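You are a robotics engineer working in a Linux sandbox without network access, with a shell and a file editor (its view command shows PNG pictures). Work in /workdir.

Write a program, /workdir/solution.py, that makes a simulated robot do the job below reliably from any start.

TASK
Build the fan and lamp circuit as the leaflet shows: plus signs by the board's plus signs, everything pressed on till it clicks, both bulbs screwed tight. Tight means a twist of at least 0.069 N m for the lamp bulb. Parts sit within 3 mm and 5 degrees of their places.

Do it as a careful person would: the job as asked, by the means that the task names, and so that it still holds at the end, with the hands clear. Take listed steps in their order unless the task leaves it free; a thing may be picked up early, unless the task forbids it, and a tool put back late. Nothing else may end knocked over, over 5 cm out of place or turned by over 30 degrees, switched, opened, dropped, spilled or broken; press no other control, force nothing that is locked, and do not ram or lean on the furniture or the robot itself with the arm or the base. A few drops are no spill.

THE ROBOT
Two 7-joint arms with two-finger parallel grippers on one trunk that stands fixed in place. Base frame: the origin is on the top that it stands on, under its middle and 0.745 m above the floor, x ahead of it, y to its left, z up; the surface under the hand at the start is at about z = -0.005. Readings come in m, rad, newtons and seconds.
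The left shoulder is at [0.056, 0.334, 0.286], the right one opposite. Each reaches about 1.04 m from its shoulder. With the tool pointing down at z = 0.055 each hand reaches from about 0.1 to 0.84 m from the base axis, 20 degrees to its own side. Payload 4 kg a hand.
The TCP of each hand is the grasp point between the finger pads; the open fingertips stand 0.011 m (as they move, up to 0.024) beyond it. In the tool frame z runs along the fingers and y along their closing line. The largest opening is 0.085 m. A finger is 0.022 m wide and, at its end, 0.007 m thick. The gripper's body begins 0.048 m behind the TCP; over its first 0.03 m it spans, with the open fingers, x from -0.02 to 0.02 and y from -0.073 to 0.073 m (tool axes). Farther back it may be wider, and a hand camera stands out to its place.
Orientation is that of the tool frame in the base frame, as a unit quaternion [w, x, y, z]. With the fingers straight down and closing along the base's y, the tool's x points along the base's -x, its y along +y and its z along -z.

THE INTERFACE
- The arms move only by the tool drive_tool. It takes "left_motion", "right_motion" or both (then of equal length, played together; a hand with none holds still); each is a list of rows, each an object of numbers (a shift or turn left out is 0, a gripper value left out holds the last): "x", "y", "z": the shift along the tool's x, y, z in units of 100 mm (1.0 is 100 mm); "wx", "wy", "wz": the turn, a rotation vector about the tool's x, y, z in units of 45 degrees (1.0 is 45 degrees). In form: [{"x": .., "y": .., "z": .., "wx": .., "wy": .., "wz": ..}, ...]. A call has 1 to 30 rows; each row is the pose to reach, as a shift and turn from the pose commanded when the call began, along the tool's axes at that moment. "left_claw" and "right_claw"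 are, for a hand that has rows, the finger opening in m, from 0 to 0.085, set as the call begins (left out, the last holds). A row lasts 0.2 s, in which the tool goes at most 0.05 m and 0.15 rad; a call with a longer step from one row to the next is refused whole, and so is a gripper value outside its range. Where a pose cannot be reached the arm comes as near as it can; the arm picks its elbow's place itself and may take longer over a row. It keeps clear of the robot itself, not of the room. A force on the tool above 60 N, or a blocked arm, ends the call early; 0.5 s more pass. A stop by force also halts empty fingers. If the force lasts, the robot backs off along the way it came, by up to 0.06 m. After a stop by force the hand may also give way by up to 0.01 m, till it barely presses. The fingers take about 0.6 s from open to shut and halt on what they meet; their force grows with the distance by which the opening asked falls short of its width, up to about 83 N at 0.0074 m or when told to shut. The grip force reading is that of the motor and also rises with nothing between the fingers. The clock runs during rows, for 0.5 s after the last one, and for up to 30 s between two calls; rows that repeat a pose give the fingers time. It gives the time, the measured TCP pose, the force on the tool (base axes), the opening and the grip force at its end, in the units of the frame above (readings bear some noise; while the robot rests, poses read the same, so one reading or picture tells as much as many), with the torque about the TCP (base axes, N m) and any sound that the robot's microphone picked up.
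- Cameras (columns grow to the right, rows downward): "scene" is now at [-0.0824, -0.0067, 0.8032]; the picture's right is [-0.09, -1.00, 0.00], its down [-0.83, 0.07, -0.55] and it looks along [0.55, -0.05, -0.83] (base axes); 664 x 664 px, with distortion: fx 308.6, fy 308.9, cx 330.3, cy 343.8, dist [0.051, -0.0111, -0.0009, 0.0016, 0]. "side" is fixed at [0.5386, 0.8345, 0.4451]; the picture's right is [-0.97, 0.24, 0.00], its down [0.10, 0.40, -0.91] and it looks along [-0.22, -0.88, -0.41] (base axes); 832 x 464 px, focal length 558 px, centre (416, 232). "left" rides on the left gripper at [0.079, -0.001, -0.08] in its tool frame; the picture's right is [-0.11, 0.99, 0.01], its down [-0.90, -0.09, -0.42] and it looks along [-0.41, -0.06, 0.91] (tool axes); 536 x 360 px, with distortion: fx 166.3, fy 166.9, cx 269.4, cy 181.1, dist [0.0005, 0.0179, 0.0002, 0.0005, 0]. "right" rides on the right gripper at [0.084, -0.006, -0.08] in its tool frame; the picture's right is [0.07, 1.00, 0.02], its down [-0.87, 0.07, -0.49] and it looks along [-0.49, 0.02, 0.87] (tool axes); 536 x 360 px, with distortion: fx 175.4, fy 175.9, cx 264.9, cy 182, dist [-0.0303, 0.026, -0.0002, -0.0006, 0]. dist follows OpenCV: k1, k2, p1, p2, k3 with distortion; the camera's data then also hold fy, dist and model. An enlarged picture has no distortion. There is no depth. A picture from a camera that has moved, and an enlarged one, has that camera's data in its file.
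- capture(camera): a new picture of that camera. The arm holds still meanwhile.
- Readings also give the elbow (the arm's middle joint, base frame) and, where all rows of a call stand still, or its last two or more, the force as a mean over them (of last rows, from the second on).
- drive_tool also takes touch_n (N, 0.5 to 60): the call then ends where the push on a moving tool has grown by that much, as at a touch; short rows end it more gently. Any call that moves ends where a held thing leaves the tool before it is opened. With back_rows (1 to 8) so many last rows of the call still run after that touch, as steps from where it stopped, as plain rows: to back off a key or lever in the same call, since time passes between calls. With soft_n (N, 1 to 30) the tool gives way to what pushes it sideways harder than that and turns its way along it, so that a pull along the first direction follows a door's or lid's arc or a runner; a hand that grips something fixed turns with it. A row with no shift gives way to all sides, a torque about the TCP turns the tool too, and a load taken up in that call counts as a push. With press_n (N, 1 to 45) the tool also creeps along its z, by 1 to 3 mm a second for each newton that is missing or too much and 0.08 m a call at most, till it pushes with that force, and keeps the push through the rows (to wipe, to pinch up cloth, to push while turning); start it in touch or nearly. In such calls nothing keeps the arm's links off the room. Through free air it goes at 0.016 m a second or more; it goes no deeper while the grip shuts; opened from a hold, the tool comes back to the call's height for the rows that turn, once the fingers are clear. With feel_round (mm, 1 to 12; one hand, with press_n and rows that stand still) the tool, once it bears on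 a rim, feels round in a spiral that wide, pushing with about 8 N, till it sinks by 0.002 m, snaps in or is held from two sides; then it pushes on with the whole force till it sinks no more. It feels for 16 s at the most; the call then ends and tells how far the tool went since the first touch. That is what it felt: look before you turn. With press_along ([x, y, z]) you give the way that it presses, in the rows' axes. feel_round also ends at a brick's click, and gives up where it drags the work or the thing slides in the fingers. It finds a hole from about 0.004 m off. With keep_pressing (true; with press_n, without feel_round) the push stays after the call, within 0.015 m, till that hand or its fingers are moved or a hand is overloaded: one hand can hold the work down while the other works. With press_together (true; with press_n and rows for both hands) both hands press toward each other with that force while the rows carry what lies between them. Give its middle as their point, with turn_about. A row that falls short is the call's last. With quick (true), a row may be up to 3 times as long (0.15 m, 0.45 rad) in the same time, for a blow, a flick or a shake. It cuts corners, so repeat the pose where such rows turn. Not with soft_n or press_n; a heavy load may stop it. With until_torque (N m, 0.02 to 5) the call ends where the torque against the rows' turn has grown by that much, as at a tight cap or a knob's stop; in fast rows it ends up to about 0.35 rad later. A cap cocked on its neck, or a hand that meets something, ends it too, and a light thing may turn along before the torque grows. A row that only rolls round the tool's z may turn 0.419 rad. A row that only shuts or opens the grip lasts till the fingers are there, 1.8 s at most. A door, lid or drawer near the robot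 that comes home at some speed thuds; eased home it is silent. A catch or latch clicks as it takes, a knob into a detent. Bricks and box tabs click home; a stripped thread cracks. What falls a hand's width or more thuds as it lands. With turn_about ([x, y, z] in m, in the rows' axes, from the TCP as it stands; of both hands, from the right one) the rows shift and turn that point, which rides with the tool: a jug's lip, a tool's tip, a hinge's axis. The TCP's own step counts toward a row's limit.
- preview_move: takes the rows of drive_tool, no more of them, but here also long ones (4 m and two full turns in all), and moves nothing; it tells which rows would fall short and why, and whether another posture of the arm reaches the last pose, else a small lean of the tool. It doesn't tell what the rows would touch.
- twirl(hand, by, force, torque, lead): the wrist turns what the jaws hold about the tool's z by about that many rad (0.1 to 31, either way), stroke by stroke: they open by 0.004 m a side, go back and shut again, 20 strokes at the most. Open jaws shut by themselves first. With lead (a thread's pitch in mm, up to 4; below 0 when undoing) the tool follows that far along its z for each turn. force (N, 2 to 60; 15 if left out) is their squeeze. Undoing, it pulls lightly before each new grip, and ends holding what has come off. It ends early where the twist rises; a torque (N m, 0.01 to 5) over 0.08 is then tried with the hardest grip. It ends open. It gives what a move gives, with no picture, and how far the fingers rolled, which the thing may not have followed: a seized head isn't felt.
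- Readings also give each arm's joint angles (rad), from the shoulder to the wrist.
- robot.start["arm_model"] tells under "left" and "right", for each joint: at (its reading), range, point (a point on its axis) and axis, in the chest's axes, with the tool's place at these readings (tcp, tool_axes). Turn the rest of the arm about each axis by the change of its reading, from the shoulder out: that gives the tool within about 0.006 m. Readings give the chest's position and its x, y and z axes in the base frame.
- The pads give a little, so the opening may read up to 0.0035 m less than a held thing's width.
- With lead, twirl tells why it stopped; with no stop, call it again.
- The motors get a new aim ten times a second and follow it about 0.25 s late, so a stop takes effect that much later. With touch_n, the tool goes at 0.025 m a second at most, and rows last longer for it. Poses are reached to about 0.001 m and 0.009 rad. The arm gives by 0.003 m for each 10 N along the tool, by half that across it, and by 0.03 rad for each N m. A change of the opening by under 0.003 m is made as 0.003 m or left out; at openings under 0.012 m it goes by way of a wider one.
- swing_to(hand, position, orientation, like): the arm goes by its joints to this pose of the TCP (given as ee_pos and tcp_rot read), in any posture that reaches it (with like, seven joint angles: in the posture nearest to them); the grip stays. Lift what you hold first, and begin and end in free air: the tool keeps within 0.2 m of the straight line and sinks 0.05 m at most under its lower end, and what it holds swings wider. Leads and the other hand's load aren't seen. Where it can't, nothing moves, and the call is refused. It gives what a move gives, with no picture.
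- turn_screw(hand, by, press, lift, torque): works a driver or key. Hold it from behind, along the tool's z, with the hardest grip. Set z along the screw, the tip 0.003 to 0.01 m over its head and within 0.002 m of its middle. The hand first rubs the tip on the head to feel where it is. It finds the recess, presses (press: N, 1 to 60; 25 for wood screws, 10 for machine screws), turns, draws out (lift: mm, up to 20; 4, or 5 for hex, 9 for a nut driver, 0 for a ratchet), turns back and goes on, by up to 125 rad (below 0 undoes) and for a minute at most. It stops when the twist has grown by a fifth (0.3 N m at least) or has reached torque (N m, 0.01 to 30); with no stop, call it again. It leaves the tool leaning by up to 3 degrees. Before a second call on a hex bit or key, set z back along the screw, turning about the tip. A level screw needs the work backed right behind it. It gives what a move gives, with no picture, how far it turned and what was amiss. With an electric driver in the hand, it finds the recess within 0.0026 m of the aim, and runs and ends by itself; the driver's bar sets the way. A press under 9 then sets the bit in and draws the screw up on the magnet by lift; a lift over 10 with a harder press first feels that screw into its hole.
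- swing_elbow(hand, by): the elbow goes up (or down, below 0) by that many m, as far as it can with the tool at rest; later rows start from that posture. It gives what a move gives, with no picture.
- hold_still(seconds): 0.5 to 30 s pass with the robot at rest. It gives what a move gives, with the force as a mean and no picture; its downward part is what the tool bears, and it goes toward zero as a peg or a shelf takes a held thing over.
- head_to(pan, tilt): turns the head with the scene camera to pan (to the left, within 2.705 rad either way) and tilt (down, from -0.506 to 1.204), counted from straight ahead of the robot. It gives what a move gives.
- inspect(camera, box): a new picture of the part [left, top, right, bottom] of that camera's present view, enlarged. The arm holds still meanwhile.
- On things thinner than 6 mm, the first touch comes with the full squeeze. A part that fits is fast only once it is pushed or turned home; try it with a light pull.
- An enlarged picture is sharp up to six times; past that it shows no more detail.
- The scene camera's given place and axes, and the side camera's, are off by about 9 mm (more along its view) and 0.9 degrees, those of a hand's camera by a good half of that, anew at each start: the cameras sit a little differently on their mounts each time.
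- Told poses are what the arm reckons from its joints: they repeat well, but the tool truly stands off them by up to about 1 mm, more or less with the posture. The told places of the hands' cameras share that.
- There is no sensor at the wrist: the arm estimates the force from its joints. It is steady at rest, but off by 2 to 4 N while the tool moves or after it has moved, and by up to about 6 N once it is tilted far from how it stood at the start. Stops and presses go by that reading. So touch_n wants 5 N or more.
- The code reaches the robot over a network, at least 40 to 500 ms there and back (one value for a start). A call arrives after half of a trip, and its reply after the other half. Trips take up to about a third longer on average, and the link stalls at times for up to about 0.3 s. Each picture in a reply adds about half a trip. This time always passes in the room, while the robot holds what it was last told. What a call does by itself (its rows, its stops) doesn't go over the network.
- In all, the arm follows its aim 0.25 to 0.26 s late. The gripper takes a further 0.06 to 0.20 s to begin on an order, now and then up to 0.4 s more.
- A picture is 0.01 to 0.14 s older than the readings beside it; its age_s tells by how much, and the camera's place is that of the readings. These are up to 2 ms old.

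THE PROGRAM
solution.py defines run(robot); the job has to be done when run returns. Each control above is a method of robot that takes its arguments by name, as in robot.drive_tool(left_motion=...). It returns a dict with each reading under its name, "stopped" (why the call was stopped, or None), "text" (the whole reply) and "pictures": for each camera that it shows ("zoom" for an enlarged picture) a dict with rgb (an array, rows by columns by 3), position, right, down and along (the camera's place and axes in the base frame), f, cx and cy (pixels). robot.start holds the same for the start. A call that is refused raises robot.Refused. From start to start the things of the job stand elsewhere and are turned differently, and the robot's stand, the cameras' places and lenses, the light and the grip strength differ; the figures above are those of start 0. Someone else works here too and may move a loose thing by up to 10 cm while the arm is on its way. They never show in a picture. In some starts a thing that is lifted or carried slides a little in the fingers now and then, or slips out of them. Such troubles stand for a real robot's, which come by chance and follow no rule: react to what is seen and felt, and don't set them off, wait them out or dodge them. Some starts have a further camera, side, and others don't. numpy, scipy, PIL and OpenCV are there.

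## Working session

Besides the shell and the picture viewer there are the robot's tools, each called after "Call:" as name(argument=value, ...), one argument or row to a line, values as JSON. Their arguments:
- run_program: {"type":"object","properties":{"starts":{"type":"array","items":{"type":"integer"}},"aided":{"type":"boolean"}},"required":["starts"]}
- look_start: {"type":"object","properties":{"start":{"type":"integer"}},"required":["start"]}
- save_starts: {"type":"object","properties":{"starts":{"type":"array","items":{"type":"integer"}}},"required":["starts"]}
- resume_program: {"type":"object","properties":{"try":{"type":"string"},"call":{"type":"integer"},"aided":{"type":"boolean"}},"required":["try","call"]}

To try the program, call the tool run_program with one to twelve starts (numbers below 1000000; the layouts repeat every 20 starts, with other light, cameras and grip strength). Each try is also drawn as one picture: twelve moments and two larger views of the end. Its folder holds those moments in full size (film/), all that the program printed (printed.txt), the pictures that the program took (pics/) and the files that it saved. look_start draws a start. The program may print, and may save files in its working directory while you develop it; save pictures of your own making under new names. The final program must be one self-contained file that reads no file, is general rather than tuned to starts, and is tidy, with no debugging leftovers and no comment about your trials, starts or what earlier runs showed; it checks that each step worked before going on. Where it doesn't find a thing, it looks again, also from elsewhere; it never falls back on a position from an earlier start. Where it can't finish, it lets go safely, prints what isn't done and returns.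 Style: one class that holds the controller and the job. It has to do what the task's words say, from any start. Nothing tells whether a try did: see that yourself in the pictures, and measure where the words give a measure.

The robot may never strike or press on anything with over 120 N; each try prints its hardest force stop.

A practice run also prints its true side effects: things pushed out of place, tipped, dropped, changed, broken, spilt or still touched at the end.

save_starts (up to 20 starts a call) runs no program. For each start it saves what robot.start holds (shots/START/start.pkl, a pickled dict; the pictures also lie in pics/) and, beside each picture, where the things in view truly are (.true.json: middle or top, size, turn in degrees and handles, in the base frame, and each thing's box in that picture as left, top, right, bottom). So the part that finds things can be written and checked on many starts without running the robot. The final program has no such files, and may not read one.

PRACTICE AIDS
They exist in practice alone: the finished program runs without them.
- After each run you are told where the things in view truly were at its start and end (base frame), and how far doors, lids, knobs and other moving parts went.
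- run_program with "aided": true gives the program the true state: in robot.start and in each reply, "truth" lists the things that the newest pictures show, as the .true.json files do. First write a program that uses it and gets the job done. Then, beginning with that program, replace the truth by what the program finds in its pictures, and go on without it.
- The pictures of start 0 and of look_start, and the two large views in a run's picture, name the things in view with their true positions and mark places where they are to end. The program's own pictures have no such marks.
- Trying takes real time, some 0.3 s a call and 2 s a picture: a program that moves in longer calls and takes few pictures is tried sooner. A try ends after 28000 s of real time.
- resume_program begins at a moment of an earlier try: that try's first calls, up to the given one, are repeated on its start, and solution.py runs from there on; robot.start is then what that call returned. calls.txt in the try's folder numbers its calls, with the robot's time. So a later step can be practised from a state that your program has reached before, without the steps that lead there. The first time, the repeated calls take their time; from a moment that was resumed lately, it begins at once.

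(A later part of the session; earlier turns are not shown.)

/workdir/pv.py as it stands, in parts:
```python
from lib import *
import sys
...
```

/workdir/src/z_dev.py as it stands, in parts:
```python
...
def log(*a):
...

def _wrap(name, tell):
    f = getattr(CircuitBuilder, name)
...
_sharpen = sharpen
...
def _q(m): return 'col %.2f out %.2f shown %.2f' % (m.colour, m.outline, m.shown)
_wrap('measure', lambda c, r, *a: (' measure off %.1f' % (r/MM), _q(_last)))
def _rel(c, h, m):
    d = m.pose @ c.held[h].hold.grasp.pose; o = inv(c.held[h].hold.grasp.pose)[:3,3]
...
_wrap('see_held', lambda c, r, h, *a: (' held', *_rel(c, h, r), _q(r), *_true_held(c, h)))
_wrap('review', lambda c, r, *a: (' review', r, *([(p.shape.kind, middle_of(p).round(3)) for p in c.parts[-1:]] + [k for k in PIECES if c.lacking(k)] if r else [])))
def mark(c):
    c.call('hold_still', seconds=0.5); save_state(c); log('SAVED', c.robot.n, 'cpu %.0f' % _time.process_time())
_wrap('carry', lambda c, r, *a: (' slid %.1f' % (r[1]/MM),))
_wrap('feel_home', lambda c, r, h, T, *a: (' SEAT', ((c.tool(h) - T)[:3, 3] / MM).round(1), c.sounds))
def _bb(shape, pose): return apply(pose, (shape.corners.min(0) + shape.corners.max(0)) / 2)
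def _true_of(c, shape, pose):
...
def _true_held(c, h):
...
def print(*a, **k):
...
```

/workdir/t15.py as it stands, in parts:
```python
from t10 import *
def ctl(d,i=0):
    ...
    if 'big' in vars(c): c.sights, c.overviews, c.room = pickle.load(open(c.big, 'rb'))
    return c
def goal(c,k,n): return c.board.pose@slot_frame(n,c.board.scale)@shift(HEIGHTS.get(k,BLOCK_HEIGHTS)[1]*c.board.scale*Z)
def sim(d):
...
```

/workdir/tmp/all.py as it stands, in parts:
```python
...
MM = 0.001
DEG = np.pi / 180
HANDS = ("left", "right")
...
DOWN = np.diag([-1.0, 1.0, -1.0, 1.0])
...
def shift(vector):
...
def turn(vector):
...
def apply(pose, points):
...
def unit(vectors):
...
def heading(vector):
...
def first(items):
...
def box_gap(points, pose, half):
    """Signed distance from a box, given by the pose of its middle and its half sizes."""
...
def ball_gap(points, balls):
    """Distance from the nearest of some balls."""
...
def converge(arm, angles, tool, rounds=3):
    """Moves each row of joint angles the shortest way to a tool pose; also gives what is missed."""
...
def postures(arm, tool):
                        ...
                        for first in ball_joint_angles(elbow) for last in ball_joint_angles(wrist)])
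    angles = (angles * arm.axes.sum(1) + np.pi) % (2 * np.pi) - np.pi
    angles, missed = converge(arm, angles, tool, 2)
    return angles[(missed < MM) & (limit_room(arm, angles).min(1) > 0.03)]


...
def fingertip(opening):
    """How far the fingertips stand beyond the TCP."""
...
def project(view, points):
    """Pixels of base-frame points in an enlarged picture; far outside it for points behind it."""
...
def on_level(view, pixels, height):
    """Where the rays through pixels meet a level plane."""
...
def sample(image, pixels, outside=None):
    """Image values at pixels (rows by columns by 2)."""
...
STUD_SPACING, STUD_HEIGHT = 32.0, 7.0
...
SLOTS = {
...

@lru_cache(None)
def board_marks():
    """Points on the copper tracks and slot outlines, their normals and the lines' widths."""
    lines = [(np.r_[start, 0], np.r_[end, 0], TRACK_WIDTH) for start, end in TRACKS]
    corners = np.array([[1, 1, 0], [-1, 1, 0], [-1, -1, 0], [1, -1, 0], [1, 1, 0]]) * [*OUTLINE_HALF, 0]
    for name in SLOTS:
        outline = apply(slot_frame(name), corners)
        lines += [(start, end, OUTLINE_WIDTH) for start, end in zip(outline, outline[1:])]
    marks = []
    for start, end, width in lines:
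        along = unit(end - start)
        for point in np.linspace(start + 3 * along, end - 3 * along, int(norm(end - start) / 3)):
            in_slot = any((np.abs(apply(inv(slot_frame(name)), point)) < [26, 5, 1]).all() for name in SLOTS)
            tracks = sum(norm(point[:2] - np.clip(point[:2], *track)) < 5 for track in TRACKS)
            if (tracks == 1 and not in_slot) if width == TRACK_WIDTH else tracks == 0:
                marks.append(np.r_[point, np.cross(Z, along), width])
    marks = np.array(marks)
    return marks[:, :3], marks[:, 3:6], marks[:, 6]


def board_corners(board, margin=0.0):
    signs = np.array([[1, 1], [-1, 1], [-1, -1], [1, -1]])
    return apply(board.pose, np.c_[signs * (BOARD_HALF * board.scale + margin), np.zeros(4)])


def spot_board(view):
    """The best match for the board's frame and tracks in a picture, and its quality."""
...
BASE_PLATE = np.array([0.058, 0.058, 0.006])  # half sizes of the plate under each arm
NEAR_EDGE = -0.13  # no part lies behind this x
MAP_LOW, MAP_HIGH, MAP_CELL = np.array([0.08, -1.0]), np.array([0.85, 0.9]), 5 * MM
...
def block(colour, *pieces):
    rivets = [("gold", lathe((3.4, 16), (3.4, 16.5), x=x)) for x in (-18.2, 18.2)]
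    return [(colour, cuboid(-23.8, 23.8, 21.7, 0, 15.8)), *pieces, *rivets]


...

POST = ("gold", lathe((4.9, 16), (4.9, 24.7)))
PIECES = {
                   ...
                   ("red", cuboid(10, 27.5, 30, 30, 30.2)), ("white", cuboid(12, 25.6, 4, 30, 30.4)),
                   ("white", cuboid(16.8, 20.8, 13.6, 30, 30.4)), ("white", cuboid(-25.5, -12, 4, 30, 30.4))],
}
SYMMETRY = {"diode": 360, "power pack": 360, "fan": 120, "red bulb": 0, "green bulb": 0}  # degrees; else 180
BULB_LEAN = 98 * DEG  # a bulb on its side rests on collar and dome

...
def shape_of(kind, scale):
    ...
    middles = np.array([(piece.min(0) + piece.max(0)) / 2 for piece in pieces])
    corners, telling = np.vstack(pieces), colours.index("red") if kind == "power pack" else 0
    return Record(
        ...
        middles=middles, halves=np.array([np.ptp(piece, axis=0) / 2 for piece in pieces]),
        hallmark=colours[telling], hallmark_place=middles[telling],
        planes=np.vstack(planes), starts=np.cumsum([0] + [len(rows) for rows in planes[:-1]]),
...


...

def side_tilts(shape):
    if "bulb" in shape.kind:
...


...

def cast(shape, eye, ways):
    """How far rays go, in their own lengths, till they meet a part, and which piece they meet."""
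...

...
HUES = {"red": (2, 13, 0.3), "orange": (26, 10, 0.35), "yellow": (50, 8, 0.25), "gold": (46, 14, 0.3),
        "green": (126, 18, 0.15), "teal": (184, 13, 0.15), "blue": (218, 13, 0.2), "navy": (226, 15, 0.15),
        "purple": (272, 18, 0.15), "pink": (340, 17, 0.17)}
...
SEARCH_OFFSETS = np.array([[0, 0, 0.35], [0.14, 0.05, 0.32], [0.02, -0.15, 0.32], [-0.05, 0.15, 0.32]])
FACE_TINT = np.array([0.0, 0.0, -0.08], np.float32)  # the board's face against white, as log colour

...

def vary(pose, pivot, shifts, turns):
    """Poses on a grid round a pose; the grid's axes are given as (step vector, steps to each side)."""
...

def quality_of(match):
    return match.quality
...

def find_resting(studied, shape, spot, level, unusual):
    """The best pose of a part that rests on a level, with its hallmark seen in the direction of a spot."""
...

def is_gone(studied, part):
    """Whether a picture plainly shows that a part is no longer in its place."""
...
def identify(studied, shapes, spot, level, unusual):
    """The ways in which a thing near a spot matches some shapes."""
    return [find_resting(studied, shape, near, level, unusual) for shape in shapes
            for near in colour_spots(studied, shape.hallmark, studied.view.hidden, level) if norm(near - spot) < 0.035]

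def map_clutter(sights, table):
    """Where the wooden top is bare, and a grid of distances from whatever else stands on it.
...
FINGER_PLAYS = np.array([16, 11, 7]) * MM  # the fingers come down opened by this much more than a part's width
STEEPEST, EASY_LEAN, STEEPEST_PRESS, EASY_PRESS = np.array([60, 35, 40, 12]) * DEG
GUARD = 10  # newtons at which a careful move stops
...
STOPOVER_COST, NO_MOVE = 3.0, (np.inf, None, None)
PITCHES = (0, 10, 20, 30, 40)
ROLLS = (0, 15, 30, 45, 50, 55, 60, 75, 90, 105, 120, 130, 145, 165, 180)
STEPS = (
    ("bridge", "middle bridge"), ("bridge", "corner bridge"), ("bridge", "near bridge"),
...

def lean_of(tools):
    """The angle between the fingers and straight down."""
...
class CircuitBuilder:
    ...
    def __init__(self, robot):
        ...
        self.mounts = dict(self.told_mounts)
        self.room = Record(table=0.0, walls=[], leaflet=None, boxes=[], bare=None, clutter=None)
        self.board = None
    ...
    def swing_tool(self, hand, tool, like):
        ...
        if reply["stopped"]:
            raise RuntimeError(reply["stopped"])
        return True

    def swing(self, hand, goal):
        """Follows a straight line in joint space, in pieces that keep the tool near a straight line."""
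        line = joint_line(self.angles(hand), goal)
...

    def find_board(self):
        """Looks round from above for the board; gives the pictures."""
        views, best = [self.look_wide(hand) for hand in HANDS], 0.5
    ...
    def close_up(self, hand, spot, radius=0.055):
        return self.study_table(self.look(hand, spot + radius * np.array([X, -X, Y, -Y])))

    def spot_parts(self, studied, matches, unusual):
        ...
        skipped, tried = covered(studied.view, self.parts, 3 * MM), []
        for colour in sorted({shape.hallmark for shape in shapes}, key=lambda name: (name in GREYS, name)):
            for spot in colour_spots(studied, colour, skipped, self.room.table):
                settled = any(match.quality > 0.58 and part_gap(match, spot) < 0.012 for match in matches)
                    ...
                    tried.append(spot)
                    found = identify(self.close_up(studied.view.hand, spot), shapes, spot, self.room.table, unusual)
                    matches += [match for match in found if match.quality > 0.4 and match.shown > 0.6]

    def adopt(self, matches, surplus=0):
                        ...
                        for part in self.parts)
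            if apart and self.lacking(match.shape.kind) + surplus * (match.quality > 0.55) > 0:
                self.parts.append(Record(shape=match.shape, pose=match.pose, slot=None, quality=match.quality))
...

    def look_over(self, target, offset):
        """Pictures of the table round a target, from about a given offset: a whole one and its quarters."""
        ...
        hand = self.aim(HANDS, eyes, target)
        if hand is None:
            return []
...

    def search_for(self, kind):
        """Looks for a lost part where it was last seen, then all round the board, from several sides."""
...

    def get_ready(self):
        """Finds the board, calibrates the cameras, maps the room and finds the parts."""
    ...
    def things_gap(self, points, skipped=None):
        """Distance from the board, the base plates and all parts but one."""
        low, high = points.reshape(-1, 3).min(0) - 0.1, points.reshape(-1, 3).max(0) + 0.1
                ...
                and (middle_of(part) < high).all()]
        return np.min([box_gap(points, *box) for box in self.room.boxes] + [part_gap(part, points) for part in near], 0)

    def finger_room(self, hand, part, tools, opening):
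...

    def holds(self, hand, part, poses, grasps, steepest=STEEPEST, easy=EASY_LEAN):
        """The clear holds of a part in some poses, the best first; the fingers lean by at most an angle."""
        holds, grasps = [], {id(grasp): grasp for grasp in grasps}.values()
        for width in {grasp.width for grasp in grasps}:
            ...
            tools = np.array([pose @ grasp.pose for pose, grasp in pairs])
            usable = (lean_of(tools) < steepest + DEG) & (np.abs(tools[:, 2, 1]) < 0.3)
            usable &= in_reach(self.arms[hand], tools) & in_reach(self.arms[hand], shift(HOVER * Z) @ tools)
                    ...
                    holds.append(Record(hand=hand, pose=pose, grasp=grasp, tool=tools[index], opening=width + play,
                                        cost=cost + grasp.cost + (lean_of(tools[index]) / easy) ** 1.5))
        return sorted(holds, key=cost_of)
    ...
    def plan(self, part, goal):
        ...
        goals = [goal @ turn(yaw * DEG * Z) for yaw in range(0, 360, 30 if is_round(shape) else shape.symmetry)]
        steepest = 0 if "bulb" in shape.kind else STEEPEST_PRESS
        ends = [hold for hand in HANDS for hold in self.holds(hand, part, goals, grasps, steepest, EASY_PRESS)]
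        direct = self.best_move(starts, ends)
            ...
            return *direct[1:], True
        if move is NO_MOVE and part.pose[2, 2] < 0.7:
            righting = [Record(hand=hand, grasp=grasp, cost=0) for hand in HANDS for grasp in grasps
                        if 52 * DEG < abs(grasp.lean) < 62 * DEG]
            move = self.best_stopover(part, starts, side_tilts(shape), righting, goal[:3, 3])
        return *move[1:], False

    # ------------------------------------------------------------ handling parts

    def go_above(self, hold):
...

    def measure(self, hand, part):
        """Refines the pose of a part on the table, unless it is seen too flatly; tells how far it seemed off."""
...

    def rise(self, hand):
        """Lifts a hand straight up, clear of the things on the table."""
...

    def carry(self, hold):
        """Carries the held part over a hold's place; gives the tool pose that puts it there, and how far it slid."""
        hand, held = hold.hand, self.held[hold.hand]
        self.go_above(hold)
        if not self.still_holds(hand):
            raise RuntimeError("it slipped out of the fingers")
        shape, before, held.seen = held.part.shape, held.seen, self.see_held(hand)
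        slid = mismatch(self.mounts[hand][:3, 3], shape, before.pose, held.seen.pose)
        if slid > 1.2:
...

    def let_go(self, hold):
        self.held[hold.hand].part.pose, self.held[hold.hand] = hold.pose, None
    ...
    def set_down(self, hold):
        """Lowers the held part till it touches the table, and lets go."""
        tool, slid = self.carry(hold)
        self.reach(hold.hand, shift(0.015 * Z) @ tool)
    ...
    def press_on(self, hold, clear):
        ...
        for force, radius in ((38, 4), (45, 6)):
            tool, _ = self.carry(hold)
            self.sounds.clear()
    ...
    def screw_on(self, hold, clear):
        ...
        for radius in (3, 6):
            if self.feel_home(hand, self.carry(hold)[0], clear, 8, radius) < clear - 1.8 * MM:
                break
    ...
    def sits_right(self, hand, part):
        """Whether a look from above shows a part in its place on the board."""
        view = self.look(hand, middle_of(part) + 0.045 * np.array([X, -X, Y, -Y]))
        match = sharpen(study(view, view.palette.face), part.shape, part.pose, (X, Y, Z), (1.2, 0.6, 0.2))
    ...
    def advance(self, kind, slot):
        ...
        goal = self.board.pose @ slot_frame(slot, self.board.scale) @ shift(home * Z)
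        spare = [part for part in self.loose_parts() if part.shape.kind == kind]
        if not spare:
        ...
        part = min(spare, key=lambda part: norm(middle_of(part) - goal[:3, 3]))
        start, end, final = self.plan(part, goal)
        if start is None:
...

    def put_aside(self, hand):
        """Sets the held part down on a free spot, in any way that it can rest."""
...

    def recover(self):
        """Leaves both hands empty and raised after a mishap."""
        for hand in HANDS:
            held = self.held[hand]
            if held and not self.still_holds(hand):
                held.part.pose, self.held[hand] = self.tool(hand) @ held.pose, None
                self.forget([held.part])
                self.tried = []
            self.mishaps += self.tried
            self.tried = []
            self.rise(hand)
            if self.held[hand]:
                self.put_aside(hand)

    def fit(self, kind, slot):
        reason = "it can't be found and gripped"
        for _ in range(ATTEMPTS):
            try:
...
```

```bash
cd /workdir && sed -n '160,260p' src/b_board.py; cat > endst.py <<'E'
import re,glob,sys,numpy as np
for d in sorted(glob.glob(f'runs/{sys.argv[1]}_*')):
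    L=open(d+'/log.txt').read().split('\n');n=lambda l:np.array(re.findall(r'-?\d+\.?\d*',l),float)
    E=[n(l)[:3] for l in L if l.startswith('END') and 'fan' not in l and 'bulb' not in l];S=[n(l)[:3] for l in L if l.startswith(' SEAT') and 'snap' in l]
    print(d[-3:],len(E),np.mean(E,0).round(1) if E else '',np.median(S,0).round(1),np.std(S,0)[:2].round(1))
E
python endst.py 020
```

```text
        _, quality, _, at = cv2.minMaxLoc(cv2.filter2D(lines, -1, pattern) / np.sqrt(spread + 5e-4))
        if quality > best[0]:
            board.pose[:3, 3] = grid[at[1], at[0]]
            best = (quality, board)
    return best


def find_marks(view, board, reach, outlines):
    """Pixels at which the board's lines are seen within reach of where they are expected."""
    points, normals, widths = board_marks()
    darkness = -log_colours(view)[..., 2]
    step = 0.2
    found, pixels = [], []
    for width in (TRACK_WIDTH, OUTLINE_WIDTH)[:1 + outlines]:
        chosen = np.flatnonzero(widths == width)
        flank = int((width / 2 + 1.2) / step)
        half = int(reach / MM / step) + flank
        across = points[chosen, None] + normals[chosen, None] * step * np.arange(-half, half + 1)[:, None]
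        along = np.cross(normals[chosen], Z)[:, None]
        strips = [project(view, apply(board.pose, (across + side * along) * board.scale)) for side in (-1, 0, 1)]
        profile = np.mean([sample(darkness, strip) for strip in strips], 0)
        core = ndimage.gaussian_filter1d(profile, max(width / 3, 0.3) / step)
        rim = ndimage.gaussian_filter1d(profile, 0.3 / step)
        before, after = rim[:, :-2 * flank], rim[:, 2 * flank:]
        at, height = peaks(core[:, flank:-flank] - (before + after) / 2)
        lopsided = np.abs(before - after)[np.arange(len(at)), np.round(at).astype(int)]
        good = (height > (0.08 if width == TRACK_WIDTH else 0.025)) & (lopsided < 0.7 * height)
        good &= ~sample(view.hidden, strips[1], 1).any(1)
        seen = points[chosen] + normals[chosen] * step * (at + flank - half)[:, None]
        found.append(chosen[good])
        pixels.append(project(view, apply(board.pose, seen[good] * board.scale)))
    return np.concatenate(found), np.vstack(pixels)


def fit_board(view, board, reaches, level=False):
    """The board's pose as one picture shows it, the marks that bear it out, and their share of those in view."""
    points, normals, widths = board_marks()
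    pose = board.pose
    for reach in np.multiply(reaches, MM):
        found, pixels = find_marks(view, Record(pose=pose, scale=board.scale), reach, reach < 3 * MM)
        if len(found) < 15:
            continue
        way, axes = rays(view, pixels), np.eye(6)[[0, 1, 5, 2, 3, 4]]
        axes = axes[:3 if reach > 12 * MM else 4 if level or reach > 6 * MM else 6]

        def misses(step):
            back = inv(pose @ nudge(step @ axes))
            eye, local = apply(back, view.pose[:3, 3]), way @ back[:3, :3].T
            hits = eye - local * eye[2] / local[:, 2:]
            return np.r_[((hits - points[found] * board.scale) * normals[found]).sum(1) / MM, 5 * step]

        fit = least_squares(misses, np.zeros(len(axes)), loss="soft_l1", f_scale=reach / MM / 8, x_scale=0.01)
        fit = least_squares(misses, fit.x, loss="cauchy", f_scale=reach / MM / 8, x_scale=0.01)
        pose = pose @ nudge(fit.x @ axes)
        found = found[np.abs(fit.fun[:len(found)]) < 0.3 * reach / MM]
    sought = points[(widths == TRACK_WIDTH) | (reaches[-1] < 3)]
    in_view = (sample(view.hidden, project(view, apply(pose, sought * board.scale))[None], 1) == 0).sum()
    both_ways = np.abs(normals[found]).sum(0)[:2].min() >= 10
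    return Record(pose=pose, points=points[found], share=both_ways * len(found) / max(in_view, 1))


def level_board(view, board):
    """The same sight of the board, with its scale chosen to bring it to the expected height."""
    eye, place = view.pose[:3, 3], board.pose[:3, 3]
    factor = (eye[2] - BOARD_LEVEL) / (eye[2] - place[2])
    return Record(pose=pose_of(board.pose[:3, :3], eye + factor * (place - eye)), scale=board.scale * factor)


def sight_board(view, board):
    """The board's marks and their directions in the camera's frame; None unless they are well seen."""
    fit = fit_board(view, board, (22, 14, 9, 5, 2.5, 1.2))
    if fit.share < 0.6 or len(fit.points) < 200:
        return None
    points = fit.points[::5]
    return Record(hand=view.hand, tool=view.tool, points=points,
                  rays=unit(apply(inv(view.pose) @ fit.pose, points * board.scale)))


def calibrate(sightings, board, mounts):
    """The board's pose and scale and the cameras' mounts that best explain views of the board."""
    def unpack(step):
        pose = board.pose @ shift(step[:3]) @ turn(step[3] * Z)
        moved = {hand: mounts[hand] @ nudge(part) for hand, part in zip(HANDS, step[5:].reshape(2, 6))}
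        return Record(pose=pose, scale=board.scale * (1 + step[4])), moved

    def misses(step):
        guess, moved = unpack(step)
        rows = [step[5:] / np.tile(np.repeat([6 * MM, 0.7 * DEG], 3), 2)]
        for seen in sightings:
            camera = seen.tool @ moved[seen.hand]
            way = seen.rays @ camera[:3, :3].T
            offset = apply(guess.pose, seen.points * guess.scale) - camera[:3, 3]
            across = (np.eye(3) - way[:, :, None] * way[:, None]).reshape(-1, 3)
            miss = (offset - way * (offset * way).sum(1, keepdims=True)).ravel()
            # The tool stands a little off its told place, differently in each view.
            weight, play = 1 / (0.04 * MM * np.sqrt(len(way))), 1 / (0.4 * MM)
            slack = np.linalg.solve(across.T @ across + (play / weight) ** 2 * np.eye(3), across.T @ miss)
            rows += [(miss - across @ slack) * weight, slack * play]
        return np.concatenate(rows)

    return unpack(least_squares(misses, np.zeros(17), x_scale=0.01).x)
121 13 [ 0.3 -0.3  0. ] [ 0.4 -0.2 -0.4] [0.6 0.3]
122 13 [-0.2 -0.   0.1] [ 0.1 -0.4  0.1] [0.9 0.4]
123 13 [-0.3 -0.3  0.4] [-0.2 -0.1 -0.2] [0.4 0.4]
124 4 [ 0.8 -0.7  1.9] [ 1.  -1.6 -0.5] [0.6 0.7]
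125 11 [-0.5 -0.2 -0.7] [-0.1 -0.1 -0.1] [0.4 0.6]
126 2 [0.1 1.  0. ] [-0.2  0.6 -0.1] [0.  0.1]
127 1 [ 0.4  0.6 -1.1] [ 0.1  0.  -0.2] [0. 0.]
128 13 [-0.4 -0.3 -0.2] [-0.2 -0.4 -0.2] [0.4 0.3]
129 13 [-0.2  0.4  0.7] [-0.5  0.3 -0.2] [0.4 0.3]
130 8 [ 0.  -0.4 -0.5] [ 0.2 -0.4 -0. ] [0.3 0.3]
```

```bash
cd /workdir && export OMP_NUM_THREADS=1; cp -r src src_020 && cat > ed.py <<'E'
def sub(name,a,b,n=1):
    import glob
    p=glob.glob(f'/workdir/src/{name}_*.py')[0];s=open(p).read();assert s.count(a)>=1,(name,a[:60]);assert n==0 or s.count(a)==n,(name,a[:60],s.count(a));open(p,'w').write(s.replace(a,b))
def between(name,a,b,new):
    import glob
    p=glob.glob(f'/workdir/src/{name}_*.py')[0];s=open(p).read();i=s.index(a);j=s.index(b,i) if b else len(s);open(p,'w').write(s[:i]+new+s[j:])
E
python - <<'E'
from ed import *
# ---- arm postures
sub('a','''    angles = (angles * arm.axes.sum(1) + np.pi) % (2 * np.pi) - np.pi
    angles, missed = converge(arm, angles, tool, 2)
''','''    angles = (angles + np.pi) % (2 * np.pi) - np.pi
    unwound = np.abs(angles[:, 0] + angles[:, 2]) <= np.pi
    angles, missed = converge(arm, angles * arm.axes.sum(1), tool, 2)
''')
sub('a','angles[(missed < MM) &','angles[unwound & (missed < MM) &')
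sub('c','NEAR_EDGE = -0.13','NEAR_EDGE = -0.1')
# ---- parts
sub('d','''*pieces, *rivets]''','''*pieces, *rivets, *SOCKETS]''')
sub('d','''POST = (''','''SOCKETS = [("any", lathe((3, -0.1), (3, 0), x=side * STUD_SPACING / 2)) for side in (-1, 1)]
POST = (''')
sub('d','''("white", cuboid(-25.5, -12, 4, 30, 30.4))],''','''("white", cuboid(-25.5, -12, 4, 30, 30.4)), *SOCKETS],''')
sub('d','''BULB_LEAN = ''','''PACKED_LYING = ("motor", "capacitor", "red bulb", "green bulb")
BULB_LEAN = ''')
sub('d','''colours.index("red") if kind == "power pack" else 0''','''(colours.index("red"), 0) if kind == "power pack" else (0,)''')
sub('d','''hallmark=colours[telling], hallmark_place=middles[telling],''','''hallmarks=[(colours[piece], middles[piece]) for piece in telling],''')
between('d','def side_tilts','def cast','''@lru_cache(None)
def rest_tilts(kind):
    """The ways up in which a part lies still: on those faces of its hull that are under its middle of mass."""
    if "bulb" in kind:
        return [turn(angle * X) for angle in (0, BULB_LEAN, -BULB_LEAN)]
    pieces = [corners for _, corners in PIECES[kind] if np.ptp(corners[:, 2]) > 1]
    mass = np.average([piece.mean(0) for piece in pieces], 0, [ConvexHull(piece).volume for piece in pieces])
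    planes = np.unique(np.round(ConvexHull(np.vstack(pieces)).equations, 5), axis=0)
    feet = mass - (planes @ [*mass, 1])[:, None] * planes[:, :3]
    downs = planes[(feet @ planes[:, :3].T + planes[:, 3]).max(1) < 0.005, :3]
    return [turn(np.arccos(-down[2]) * unit(np.cross(Z, down) + 1e-9 * X)) for down in downs]


def rest_poses(shape, unusual):
    """The ways in which a part may lie and that look different, at headings all round."""
    poses = []
    for tilt in rest_tilts(shape.kind):
        level = abs(tilt[2, 2]) > 0.99
        usual = tilt[2, 2] > 0.99 or (abs(tilt[2, 1]) > 0.98 and shape.kind in PACKED_LYING)
        if (usual or unusual) and (level or (heading(tilt[2]) / DEG + 1) % 360 < (shape.symmetry or 180)):
            yaws = range(0, (shape.symmetry or 1) if level else 360, 15)
            poses += [turn(yaw * DEG * Z) @ resting(shape, tilt) for yaw in yaws]
    return poses


''')
# ---- matching
sub('e','"teal": (184, 13, 0.15)','"teal": (172, 24, 0.15)')
sub('e','''FACE_TINT = ''','''COMPASS = np.array([X, -X, Y, -Y])
# Steps to each side in a search for a pose: along x, y and z, and about them.
SLIDING, LYING, FLOATING, TUMBLING = (4, 4, 0, 0, 0, 0), (2, 2, 0, 0, 0, 2), (2, 2, 3, 0, 0, 0), (1, 1, 1, 1, 1, 1)
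FACE_TINT = ''')
between('e','def vary','def quality_of','''def best_match(studies, shape, pose, step, counts):
    """The pose, on a grid round a given one, in which a part fits some pictures best."""
    steps = [step * np.arange(-count, count + 1) for count in counts]
    if not shape.symmetry and pose[2, 2] > 0.9:
        steps[5] = [0]
    offsets, pivot = np.array(list(product(*steps[:3]))), apply(pose, shape.middle)
    turned = [shift(pivot) @ turn(np.divide(twist, 0.7 * shape.radius)) @ shift(-pivot) @ pose
              for twist in product(*steps[3:])]
    poses = np.repeat(turned, len(offsets), 0)
    poses[:, :3, 3] += np.tile(offsets, (len(turned), 1))
    colour, outline, shown = np.mean([rate_poses(studied, shape, poses, 0.6 * step) for studied in studies], 0)
    best = (colour + outline).argmax()
    return Record(shape=shape, pose=poses[best], colour=colour[best], outline=outline[best], shown=shown[best],
                  quality=(colour[best] + outline[best]) / 2 * np.sqrt(shown[best]))


def sharpen(studies, shape, pose, steps, counts=LYING):
    for step in steps:
        match = best_match(studies, shape, pose, step * MM, counts)
        pose = match.pose
    return match


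''')
between('e','def find_resting','def is_gone','''def promise_of(match):
    return 3 * match.colour + match.outline


def find_resting(studied, shape, mark, spot, level, unusual):
    """The best pose of a part that rests on a level, with a point of it seen in the direction of a spot."""
    pixel, rough = project(studied.view, spot), []
    for pose in rest_poses(shape, unusual):
        point = apply(pose, mark)
        moved = shift(on_level(studied.view, pixel, level + point[2]) - point) @ pose
        rough.append(best_match([studied], shape, moved, 3 * MM, SLIDING))
    rough.sort(key=promise_of, reverse=True)
    if rough[0].colour < 0.1:
        return rough[0]
    ways_up = {tuple(np.round(match.pose[2, :3], 2)): match for match in reversed(rough[3:])}
    match = max((sharpen([studied], shape, match.pose, (1.5, 0.6)) for match in (*rough[:3], *ways_up.values())),
                key=quality_of)
    return sharpen([studied], shape, match.pose, (0.5, 0.2))


def find_adrift(studies, shape, places, known):
    """The best pose, at any tilt, of a part at one of some places, from pictures taken from several sides."""
    colour, votes = shape.colours[0], []
    for studied in studies:
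        view = studied.view
        explained = covered(view, [part for part in known if colour in part.shape.colours], MM) > 0
        spread = 5 * MM * view.f / norm(view.pose[:3, 3] - places.mean(0))
        suits = cv2.GaussianBlur(np.where(explained, 0, np.maximum(studied.suits(colour), 0)), (0, 0), spread)
        votes.append(sample(suits, project(view, places)[None], 0)[0])
    spot, rough = places[np.mean(votes, 0).argmax()], []
    for yaw, pitch, roll in product(range(0, 360, 20), (-35, 0, 35, 70), range(0, 360, 45)):
        pose = shift(spot) @ turn(yaw * DEG * Z) @ turn(pitch * DEG * Y) @ turn(roll * DEG * X) @ shift(-shape.middle)
        rough.append(best_match(studies, shape, pose, 3.5 * MM, FLOATING))
    match = max((sharpen(studies, shape, match.pose, (3, 2, 1.5, 1, 0.7), TUMBLING)
                 for match in sorted(rough, key=promise_of)[-16:]), key=quality_of)
    return sharpen(studies, shape, match.pose, (0.7, 0.5, 0.3, 0.2), TUMBLING)


''')
between('e','    return [find_resting(studied, shape, near','def map_clutter','''    return [find_resting(studied, shape, mark, near, level, unusual)
            for shape in shapes for colour, mark in shape.hallmarks[:1 + unusual]
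            for near in colour_spots(studied, colour, studied.view.hidden, level) if norm(near - spot) < 0.035]


''')
# ---- grasps
sub('f','''PITCHES = (0, 10, 20, 30, 40)
ROLLS = (0, 15, 30, 45, 50, 55, 60, 75, 90, 105, 120, 130, 145, 165, 180)
''','''PITCHES = (0, 10, 20, 30, 40, 55, 90, 125)
ROLLS = (0, 15, 30, 45, 50, 55, 60, 75, 90, 105, 120, 130, 145, 165, 180)
PINCH = 6 * MM  # how far the fingertips overlap a part where there is no room for more
''')
between('f','@lru_cache(None)\ndef grasps_of','def lean_of','''def deep_tips(lean, half, low, high):
    """Where the fingertips go to be as deep as keeps them off the faces that a part may rest on."""
    sink, spread = PAD_HALF * np.abs([np.sin(lean), np.cos(lean)])
    height = low + sink + (2.2 * MM if abs(lean) > 40 * DEG else 3.5 * MM)
    if abs(lean) > 122 * DEG:
        height = min(height + 2 * spread, high - 2.2 * MM - sink)
    return [-np.sign(lean) * min(sink, max(half - 2.2 * MM - spread, 0)), 0, height]


@lru_cache(None)
def grasps_of(kind, scale):
    """Tool poses in a part's frame. Those by a block's ends, and mere pinches, cost more."""
    shape, grasps = shape_of(kind, scale), []
    halves = shape.halves[1 if "bulb" in kind else 0]
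    for yaw in range(0, 360, 30 if is_round(shape) else 90):
        by_ends = yaw % 180 == 90 or (kind == "fan" and yaw % 60 == 0)
        half, width = halves[int(by_ends)], 2 * halves[1 - by_ends]
        bounds = (12 * scale, 7.5 * scale) if kind == "fan" else (half, 0)
        leans = np.array(ROLLS if by_ends else PITCHES) * DEG
        ways = [(lean, deep_tips(lean, *bounds, 2 * halves[2]), 0) for lean in np.unique([leans, -leans])]
        ways += [(lean, [(half - PINCH) * np.sin(lean), 0, halves[2] + (halves[2] - PINCH) * np.cos(lean)], 2.5)
                 for lean in np.arange(-90, 181, 90) * DEG if not is_round(shape)]
        for lean, tips, cost in ways:
            pose = turn(yaw * DEG * Z) @ shift(tips) @ turn(lean * Y) @ DOWN @ shift(-fingertip(width) * Z)
            grasps.append(Record(pose=pose, width=width, lean=lean, cost=cost + 0.7 * (by_ends > is_round(shape))))
    return grasps


''')
# ---- survey
sub('n','''radius * np.array([X, -X, Y, -Y])''','radius * COMPASS')
sub('n','''        for colour in sorted({shape.hallmark for shape in shapes}, key=lambda name: (name in GREYS, name)):
''','''        colours = {colour for shape in shapes for colour, _ in shape.hallmarks[:1 + unusual]}
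        for colour in sorted(colours, key=lambda name: (name in GREYS, name)):
''')
sub('n','''                    found = identify(self.close_up(studied.view.hand, spot), shapes, spot, self.room.table, unusual)
                    matches += [match for match in found if match.quality > 0.4 and match.shown > 0.6]
''','''                    matches += identify(self.close_up(studied.view.hand, spot), shapes, spot, self.room.table, unusual)
''')
sub('n','''            if apart and self.lacking''','''            likely = match.quality > 0.38 and match.outline > 0.3 and match.shown > 0.6
            if likely and apart and self.lacking''')
between('n','    def look_over','        if hand is None','''    def aim_over(self, target, offset):
        """Points a camera at a target from about a given offset; gives its hand, or None."""
        return self.aim(HANDS, np.linspace(target + offset, [0.33, 0.7 * target[1], 0.42], 5), target)

    def look_over(self, target, offset):
        """Pictures of the table round a target: a whole one and its quarters."""
        hand = self.aim_over(target, offset)
''')
between('n','    def search_for','    def get_ready','''    def search_near(self, spot, kind):
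        """Looks for a lost part from several sides of a spot; it may lie anyhow, also on other things."""
        spot, matches, studies = np.r_[spot[:2], self.room.table], [], []
        for offset in SEARCH_OFFSETS:
            hand = self.aim_over(spot, 0.85 * offset)
            if hand:
                view = self.look(hand, spot + 0.11 * COMPASS)
                studies.append(study(view, view.palette.wood))
                self.spot_parts(self.close_up(hand, spot, 0.15), matches, True)
        places = spot + np.mgrid[-0.1:0.1:0.005, -0.1:0.1:0.005, 0.01:0.06:0.005].reshape(3, -1).T
        if len(studies) > 1:
            matches.append(find_adrift(studies, shape_of(kind, self.board.scale),
                                       places[self.things_gap(places) > 4 * MM], self.parts))
        self.adopt(matches)

    def spare_parts(self, kind):
        return [part for part in self.loose_parts() if part.shape.kind == kind]

    def find_spare(self, kind):
        """The loose parts of a kind. If none is known, looks where one was last seen, then all round the board."""
        if not self.spare_parts(kind) and kind in self.last_seen:
            self.search_near(self.last_seen[kind], kind)
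        for offset, spot in product(SEARCH_OFFSETS, apply(self.board.pose, STATIONS)):
            if not self.spare_parts(kind):
                self.review([self.study_table(view) for view in self.look_over(spot, offset)[1:]])
        if not self.spare_parts(kind):
            raise LookupError(f"the {kind} can't be found")
        return self.spare_parts(kind)

''')
# ---- planning
sub('o','''        """Distance from the board, the base plates and all parts but one."""''','''        """Distance from the board and its studs, the base plates and all parts but one."""''')
sub('o','''        return np.min([box_gap(points, *box) for box in self.room.boxes] + [part_gap(part, points) for part in near], 0)
''','''        gaps = [box_gap(points, *box) for box in self.room.boxes] + [part_gap(part, points) for part in near]
        return np.min([ball_gap(points, self.room.studs), *gaps], 0)
''')
sub('n','''
    def find_board''','''        studs = np.array([[side * STUD_SPACING / 2, 0, STUD_HEIGHT / 2] for side in (-1, 1)]) * self.board.scale
        studs = np.vstack([apply(self.board.pose @ slot_frame(slot, self.board.scale), studs) for slot in SLOTS])
        self.room.studs = np.c_[studs, np.full(len(studs), STUD_HEIGHT / 2 * self.board.scale)]

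    def find_board''')
sub('m','boxes=[], bare','boxes=[], studs=None, bare')
sub('o','(np.abs(tools[:, 2, 1]) < 0.3)','(np.abs(tools[:, 2, 1]) < 0.48)')
sub('o','''steepest=STEEPEST, easy=EASY_LEAN):
        """The clear holds of a part in some poses, the best first; the fingers lean by at most an angle."""
''','''pressing=False):
        """The clear holds of a part in some poses, the best first. Pressing wants a firm and upright hold."""
        steepest, easy, weight = (STEEPEST, EASY_LEAN, 1)
        if pressing:
            steepest, easy, weight = STEEPEST_PRESS * ("bulb" not in part.shape.kind), EASY_PRESS, 10
''')
sub('o','cost + grasp.cost +','cost + weight * grasp.cost +')
sub('f','[60, 35, 40, 12]','[60, 35, 40, 15]')
sub('o','''        steepest = 0 if "bulb" in shape.kind else STEEPEST_PRESS
''','')
sub('o','grasps, steepest, EASY_PRESS)]','grasps, pressing=True)]')
between('o','        if move is NO_MOVE and part','        return *move','''        righting = [Record(hand=hand, grasp=grasp, cost=0) for hand in HANDS for grasp in grasps
                    if 52 * DEG < abs(grasp.lean) < 62 * DEG]
        for axis in (Y, X):
            tilts = [tilt for tilt in rest_tilts(shape.kind) if abs(tilt[2, :3] @ axis) > 0.98]
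            if move[1] is None and tilts:
                move = self.best_stopover(part, starts, tilts, righting, goal[:3, 3])
''')
# ---- job
sub('m','''            raise RuntimeError(reply["stopped"])

    def slide''','''            raise RuntimeError(reply["stopped"])
        if norm((self.tool(hand) - target)[:3, 3]) > 4 * MM:
            raise RuntimeError("the arm falls short")

    def slide''')
between('p','    def measure','    def rise','''    def measure(self, studied, part):
        """Refines a loose part's pose, unless it is hidden or seen too flatly; tells how far it seemed off."""
        eye = studied.view.pose[:3, 3]
        match = sharpen([studied], part.shape, part.pose, (2, 1.2, 0.6, 0.2))
        if match.shown < 0.5:
            return 0
        steep = unit(eye - middle_of(part))[2] > 0.65
        others = identify(studied, [part.shape], middle_of(part), self.room.table, True)
        match = max([match] + [other for other in others if other.quality > match.quality + 0.05], key=quality_of)
        if match.outline < 0.22:
            self.forget([part])
            raise RuntimeError("it no longer lies as it did")
        off = mismatch(eye, part.shape, part.pose, match.pose)
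        if steep or off > 3 * MM:
            part.pose = match.pose
        return off

    def pick_up(self, part, hold):
        """Takes a part up; tells whether it still lay as planned."""
        hand, grasp = hold.hand, hold.grasp
        self.go_above(hold)
        if self.review([self.close_up(hand, middle_of(part), 0.12)]):
            return False
        if self.measure(self.close_up(hand, middle_of(part)), part) > 4 * MM:
            return False
        tips = apply(hold.tool, fingertip(hold.opening) * Z)[2] - PAD_HALF * np.sin(lean_of(hold.tool))
        self.reach(hand, shift((top_of(part) + 0.01 - tips) * Z) @ part.pose @ grasp.pose, opening=hold.opening)
        if self.measure(self.close_up(hand, middle_of(part)), part) > 3 * MM:
            return False
        self.reach(hand, part.pose @ grasp.pose, touch_n=GUARD)
        self.set_fingers(hand, 0)
        if abs(self.opening(hand) - grasp.width) > 3 * MM:
            self.set_fingers(hand, hold.opening)
            self.forget([part])
            raise RuntimeError("the fingers missed it")
        landed = apply(inv(self.tool(hand)), middle_of(part)) - apply(inv(grasp.pose), part.shape.middle)
        self.held[hand] = Record(part=part, hold=hold, pose=shift(landed * [1, 0, 1]) @ inv(grasp.pose))
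        self.rise(hand)
        return True

''')
between('p','    def carry','    def let_go','''    def carry(self, hold):
        """Carries the held part over a hold's place; gives the tool pose that puts it there."""
        self.go_above(hold)
        if not self.still_holds(hold.hand):
            raise RuntimeError("it slipped out of the fingers")
        return hold.pose @ inv(self.held[hold.hand].pose)

''')
sub('p','tool, slid = self.carry','tool = self.carry');sub('p','tool, _ = self.carry','tool = self.carry');sub('p','self.carry(hold)[0]','self.carry(hold)')
between('p','        view = self.look(hand, middle_of(part) + 0.045','    # ---','''        view = self.look(hand, middle_of(part) + 0.045 * COMPASS)
        match = sharpen([study(view, view.palette.face)], part.shape, part.pose, (1.2, 0.6, 0.2))
        return match.outline > 0.2 or match.shown < 0.5

''')
between('p','        spare = [part for','        start, end, final','''        part = min(self.find_spare(kind), key=lambda part: norm(middle_of(part) - goal[:3, 3]))
''')
between('p','    def put_aside','    def fit','''    def recover(self):
        """Leaves both hands empty and raised. A part still held goes back; one that fell is looked for."""
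        tried, self.tried = self.tried, []
        for hand in HANDS:
            held = self.held[hand]
            if held and not self.still_holds(hand):
                held.part.pose, self.held[hand], tried = self.tool(hand) @ held.pose, None, []
                self.forget([held.part])
                self.rise(hand)
                self.search_near(middle_of(held.part), held.part.shape.kind)
        self.mishaps += tried
        for hand in HANDS:
            self.rise(hand)
            if self.held[hand]:
                self.set_down(self.held[hand].hold)

''')
between('z','def _rel','_wrap(\'review\'','')
sub('z','''(' slid %.1f' % (r[1]/MM),))''','''(' held', *_true_held(c, a[0].hand)))''')
sub('z','''_wrap('measure', lambda c, r, *a: (' measure off %.1f' % (r/MM), _q(_last)))''','''_wrap('measure', lambda c, r, st, p: (' measure off %.1f' % (r/MM), _q(_sharpen([st], p.shape, p.pose, (1, .5, .2)))))
_wrap('sits_right', lambda c, r, h, p: (' SITS', _q(_last), ((_last.pose - p.pose)[:3, 3] / MM).round(1), 0.0))
_wrap('search_near', lambda c, r, s, k: (' FOUND', [(p.shape.kind, middle_of(p).round(3), p.pose[2, :3].round(2), '%.2f' % p.quality, _true_of(c, p.shape, p.pose) and ((_true_of(c, p.shape, p.pose)['centre'] - _bb(p.shape, p.pose)).round(3), _true_of(c, p.shape, p.pose)['tilt'])) for p in c.spare_parts(k)[-1:]]))''')
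sub('z','''    return c
''','''    if 'studs' not in vars(c.room): _studs(c)
    return c
def _studs(c):
    studs = np.array([[side * STUD_SPACING / 2, 0, STUD_HEIGHT / 2] for side in (-1, 1)]) * c.board.scale
    studs = np.vstack([apply(c.board.pose @ slot_frame(slot, c.board.scale), studs) for slot in SLOTS])
    c.room.studs = np.c_[studs, np.full(len(studs), STUD_HEIGHT / 2 * c.board.scale)]
''')
s=open('t15.py').read();z=open('src/z_dev.py').read()
s=s.replace("from t10 import *","from lib import *").replace("    return c\n","    _studs(c)\n    return c\n"+z[z.index('def _studs'):z.index('def _wrap')],1);open('t15.py','w').write(s)
E
cat > t20.py <<'E'
from t15 import *
np.set_printoptions(precision=2,suppress=True,linewidth=200)
for k in PIECES: print(k,[(round(np.arccos(t[2,2])/DEG),round(heading(t[2])/DEG)) for t in rest_tilts(k)],len(rest_poses(shape_of(k,MM),0)),len(rest_poses(shape_of(k,MM),1)),len(grasps_of(k,MM)))
E
python t20.py; (python t15.py runs/020_start12[1357] &  python t15.py runs/020_start12[269] runs/020_start130; wait)
```

```text
bridge [(90, 0), (90, 90), (0, 0), (180, 90), (90, -90), (90, 180)] 12 72 104
fuse [(90, 0), (90, 90), (152, 90), (0, 0), (152, -90), (90, -90), (90, 180)] 12 84 104
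diode [(90, 0), (90, 90), (148, 90), (0, 0), (148, -90), (90, -90), (90, 180)] 24 168 104
resistor [(90, 0), (90, 90), (147, 90), (0, 0), (147, -90), (90, -90), (90, 180)] 12 84 104
buzzer [(90, 0), (143, 0), (146, 11), (146, -11), (146, 34), (146, -34), (90, 90), (0, 0), (180, 90), (90, -90), (146, 146), (146, -146), (146, 169), (146, -169), (143, 180), (90, 180)] 12 192 104
capacitor [(90, 0), (137, 0), (90, 90), (0, 0), (180, 90), (90, -90), (137, 180), (90, 180)] 36 96 104
red lamp [(90, 0), (155, 0), (157, 11), (157, -11), (157, 34), (157, -34), (90, 90), (0, 0), (180, 90), (90, -90), (157, 146), (157, -146), (157, 169), (157, -169), (155, 180), (90, 180)] 12 192 104
green lamp [(90, 0), (155, 0), (157, 11), (157, -11), (157, 34), (157, -34), (90, 90), (0, 0), (180, 90), (90, -90), (157, 146), (157, -146), (157, 169), (157, -169), (155, 180), (90, 180)] 12 192 104
motor [(90, 0), (119, 0), (90, 90), (0, 0), (180, 90), (90, -90), (119, 180), (90, 180)] 36 96 104
red bulb [(0, 0), (98, 90), (98, -90)] 25 25 208
green bulb [(0, 0), (98, 90), (98, -90)] 25 25 208
fan [(127, 5), (141, -34), (143, 56), (143, -56), (0, 0), (180, 90), (127, -115), (127, 125), (143, -169)] 8 64 292
power pack [(90, 0), (90, 90), (0, 0), (180, 90), (90, -90), (90, 180)] 24 144 104Traceback (most recent call last):
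  File "/workdir/t15.py", line 31, in <module>
    for d in sys.argv[1:]: sim(d)
             ^^^
NameError: name 'sys' is not defined. Did you forget to import 'sys'?
Traceback (most recent call last):
  File "/workdir/t15.py", line 31, in <module>
    for d in sys.argv[1:]: sim(d)
             ^^^
NameError: name 'sys' is not defined. Did you forget to import 'sys'?
```

```bash
cd /workdir && export OMP_NUM_THREADS=1; python - <<'E'
from ed import *
between('d','    feet = mass -','    return [turn(np.arccos','''    downs = []
    for plane in planes[np.argsort(-planes @ [*mass, 1])]:
        foot = mass - plane @ [*mass, 1] * plane[:3]
        if (planes @ [*foot, 1]).max() < 0.005 and all(down @ plane[:3] < np.cos(22 * DEG) for down in downs):
            downs.append(plane[:3])
''')
E
sed -i '1a import sys' t15.py; (python t15.py runs/020_start12[1357] &  python t15.py runs/020_start12[269] runs/020_start130; wait)
```

```text
122 11s bridge:R10/10 diode:R20/20 fuse:L20/20 capacit:L30/60e>R0/0 red lam:R30/30e>R0/0 motor:R45/45e>R0/0 red bul:R8/8>R43/55>R0/0 green b:L7/7>L43/55>L0/0
121 13s bridge:L0/0e>L0/0 bridge:L30/30 bridge:R10/10 resisto:R10/10 buzzer:R30/30 capacit:R15/15e>L35/55e>R10/10 red lam:L40/40 motor:R45/45e>L0/0 red bul:R7/7>R43/55>R0/0 green b:R7/7>R38/60>L0/0
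126 8s bridge:R10/10 diode:R20/20 fuse:R10/10 resisto:R20/20 buzzer:L10/10 capacit:L40/50e>L0/0 red lam:L10/10 green l:L10/10 motor:L35/55e>L0/0 red bul:L48/50>R0/0 green b:L7/7>L43/55>L0/0 power p:L0/0e>L0/0
123 8s fuse:L10/10 resisto:R10/10 capacit:L30/60e>L0/0 green l:L10/10 motor:L35/55e>L0/0 red bul:L53/45>R0/0 green b:L22/22>L43/55>L0/0
129 10s diode:R10/10 fuse:L20/20 buzzer:L30/30 capacit:L0/0e>R35/55e>L0/0 red lam:L10/10 green l:L10/10 motor:R30/60e>R0/0 red bul:R8/8>R43/55>R0/0 green b:L38/60>R0/0 power p:R10/10
125 9s diode:L10/10 fuse:L20/20 resisto:L20/20 capacit:L0/0e>L40/50e>L0/0 motor:R0/0e>R40/50e>R0/0 red bul:R48/50>R0/0 green b:R43/55>L0/0
130 10s fuse:R10/10 resisto:R10/10 buzzer:R10/10 capacit:R40/50e>L0/0 motor:L35/55e>R0/0 red bul:R8/8>R43/55>R0/0 green b:L8/8>R38/60>L0/0 power p:L20/20
127 14s bridge:R30/30e>R0/0 bridge:R10/10 capacit:L15/15e>R40/50e>R0/0 red lam:R10/10 motor:L30/60e>L0/0 red bul:L7/7>R48/50>L0/0 green b:L7/7>L48/50>L0/0 power p:L30/30e>R0/0
```

```bash
cd /workdir && export OMP_NUM_THREADS=1; cat > t21.py <<'E'
from t16 import *
def chain(c,p,G):
    t=''
    for _ in range(5):
        a,b,fin=c.plan(p,G)
        if not a: return t+'FAIL'
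        t+='%s%d/%d%s'%(a.hand[0].upper(),round(lean_of(a.tool)/DEG),round(lean_of(b.tool)/DEG),'p' if a.grasp.cost>2 else 'e'*bool(a.grasp.cost));p.pose=b.pose
        if fin:return t
        t+='>'
    return t+'LOOP'
if __name__=='__main__':
    c=ctl('runs/020_start123');R=np.random.default_rng(0);spot=next(c.free_spots(c.parts[0],c.board.pose[:3,3]))
    for k,n in dict(STEPS).items():
        if k not in sys.argv[1].split(','): continue
        p=c.spare_parts(k)[0];old=p.pose;o=[]
        for T in rest_tilts(k):
            if T[2,2]>.99 or not 0<=heading(T[2])/DEG+1<115: continue
            p.pose=shift(spot)@turn(R.uniform(0,7)*Z)@resting(p.shape,T)
            o.append('(%d,%d)'%(round(np.arccos(T[2,2])/DEG),round(heading(T[2])/DEG))+chain(c,p,goal(c,k,n)))
        p.pose=old;print(k,*o,flush=True)
E
(python t21.py "bridge,diode,buzzer,capacitor" & python t21.py "red lamp,motor,fan,power pack"; wait)
```

```text
bridge (180,90)L35/55e>L40/50e>L0/0 (90,90)L40/50e>L0/0 (90,0)L60/30
red lamp (90,90)L0/0e>L35/55e>L0/0 (180,90)L35/55e>L35/55e>L0/0 (155,0)L30/35>L35/55>L0/0 (90,0)L60/30
diode (90,90)L0/0e>L35/55e>L0/0 (148,90)L3/55e>L35/55e>L0/0 (90,0)L60/30
motor (90,90)L0/0e>L35/55e>L0/0 (119,0)L29/0>R60/30 (90,0)R60/30 (180,90)L35/55e>L35/55e>L0/0
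buzzer (90,90)L0/0e>L35/55e>L0/0 (180,90)L50/40e>L35/55e>L0/0 (143,0)R18/35>L35/55>L0/0 (90,0)L60/30
fan (127,5)FAIL (180,90)FAIL (143,56)FAIL
power pack (180,90)R35/55e>L35/55e>L0/0 (90,90)L0/0e>L35/55e>L0/0 (90,0)L60/30
capacitor (90,90)L0/0e>L35/55e>L0/0 (137,0)L12/35>L50/40 (180,90)R50/40e>L35/55e>L0/0 (90,0)L60/30
```

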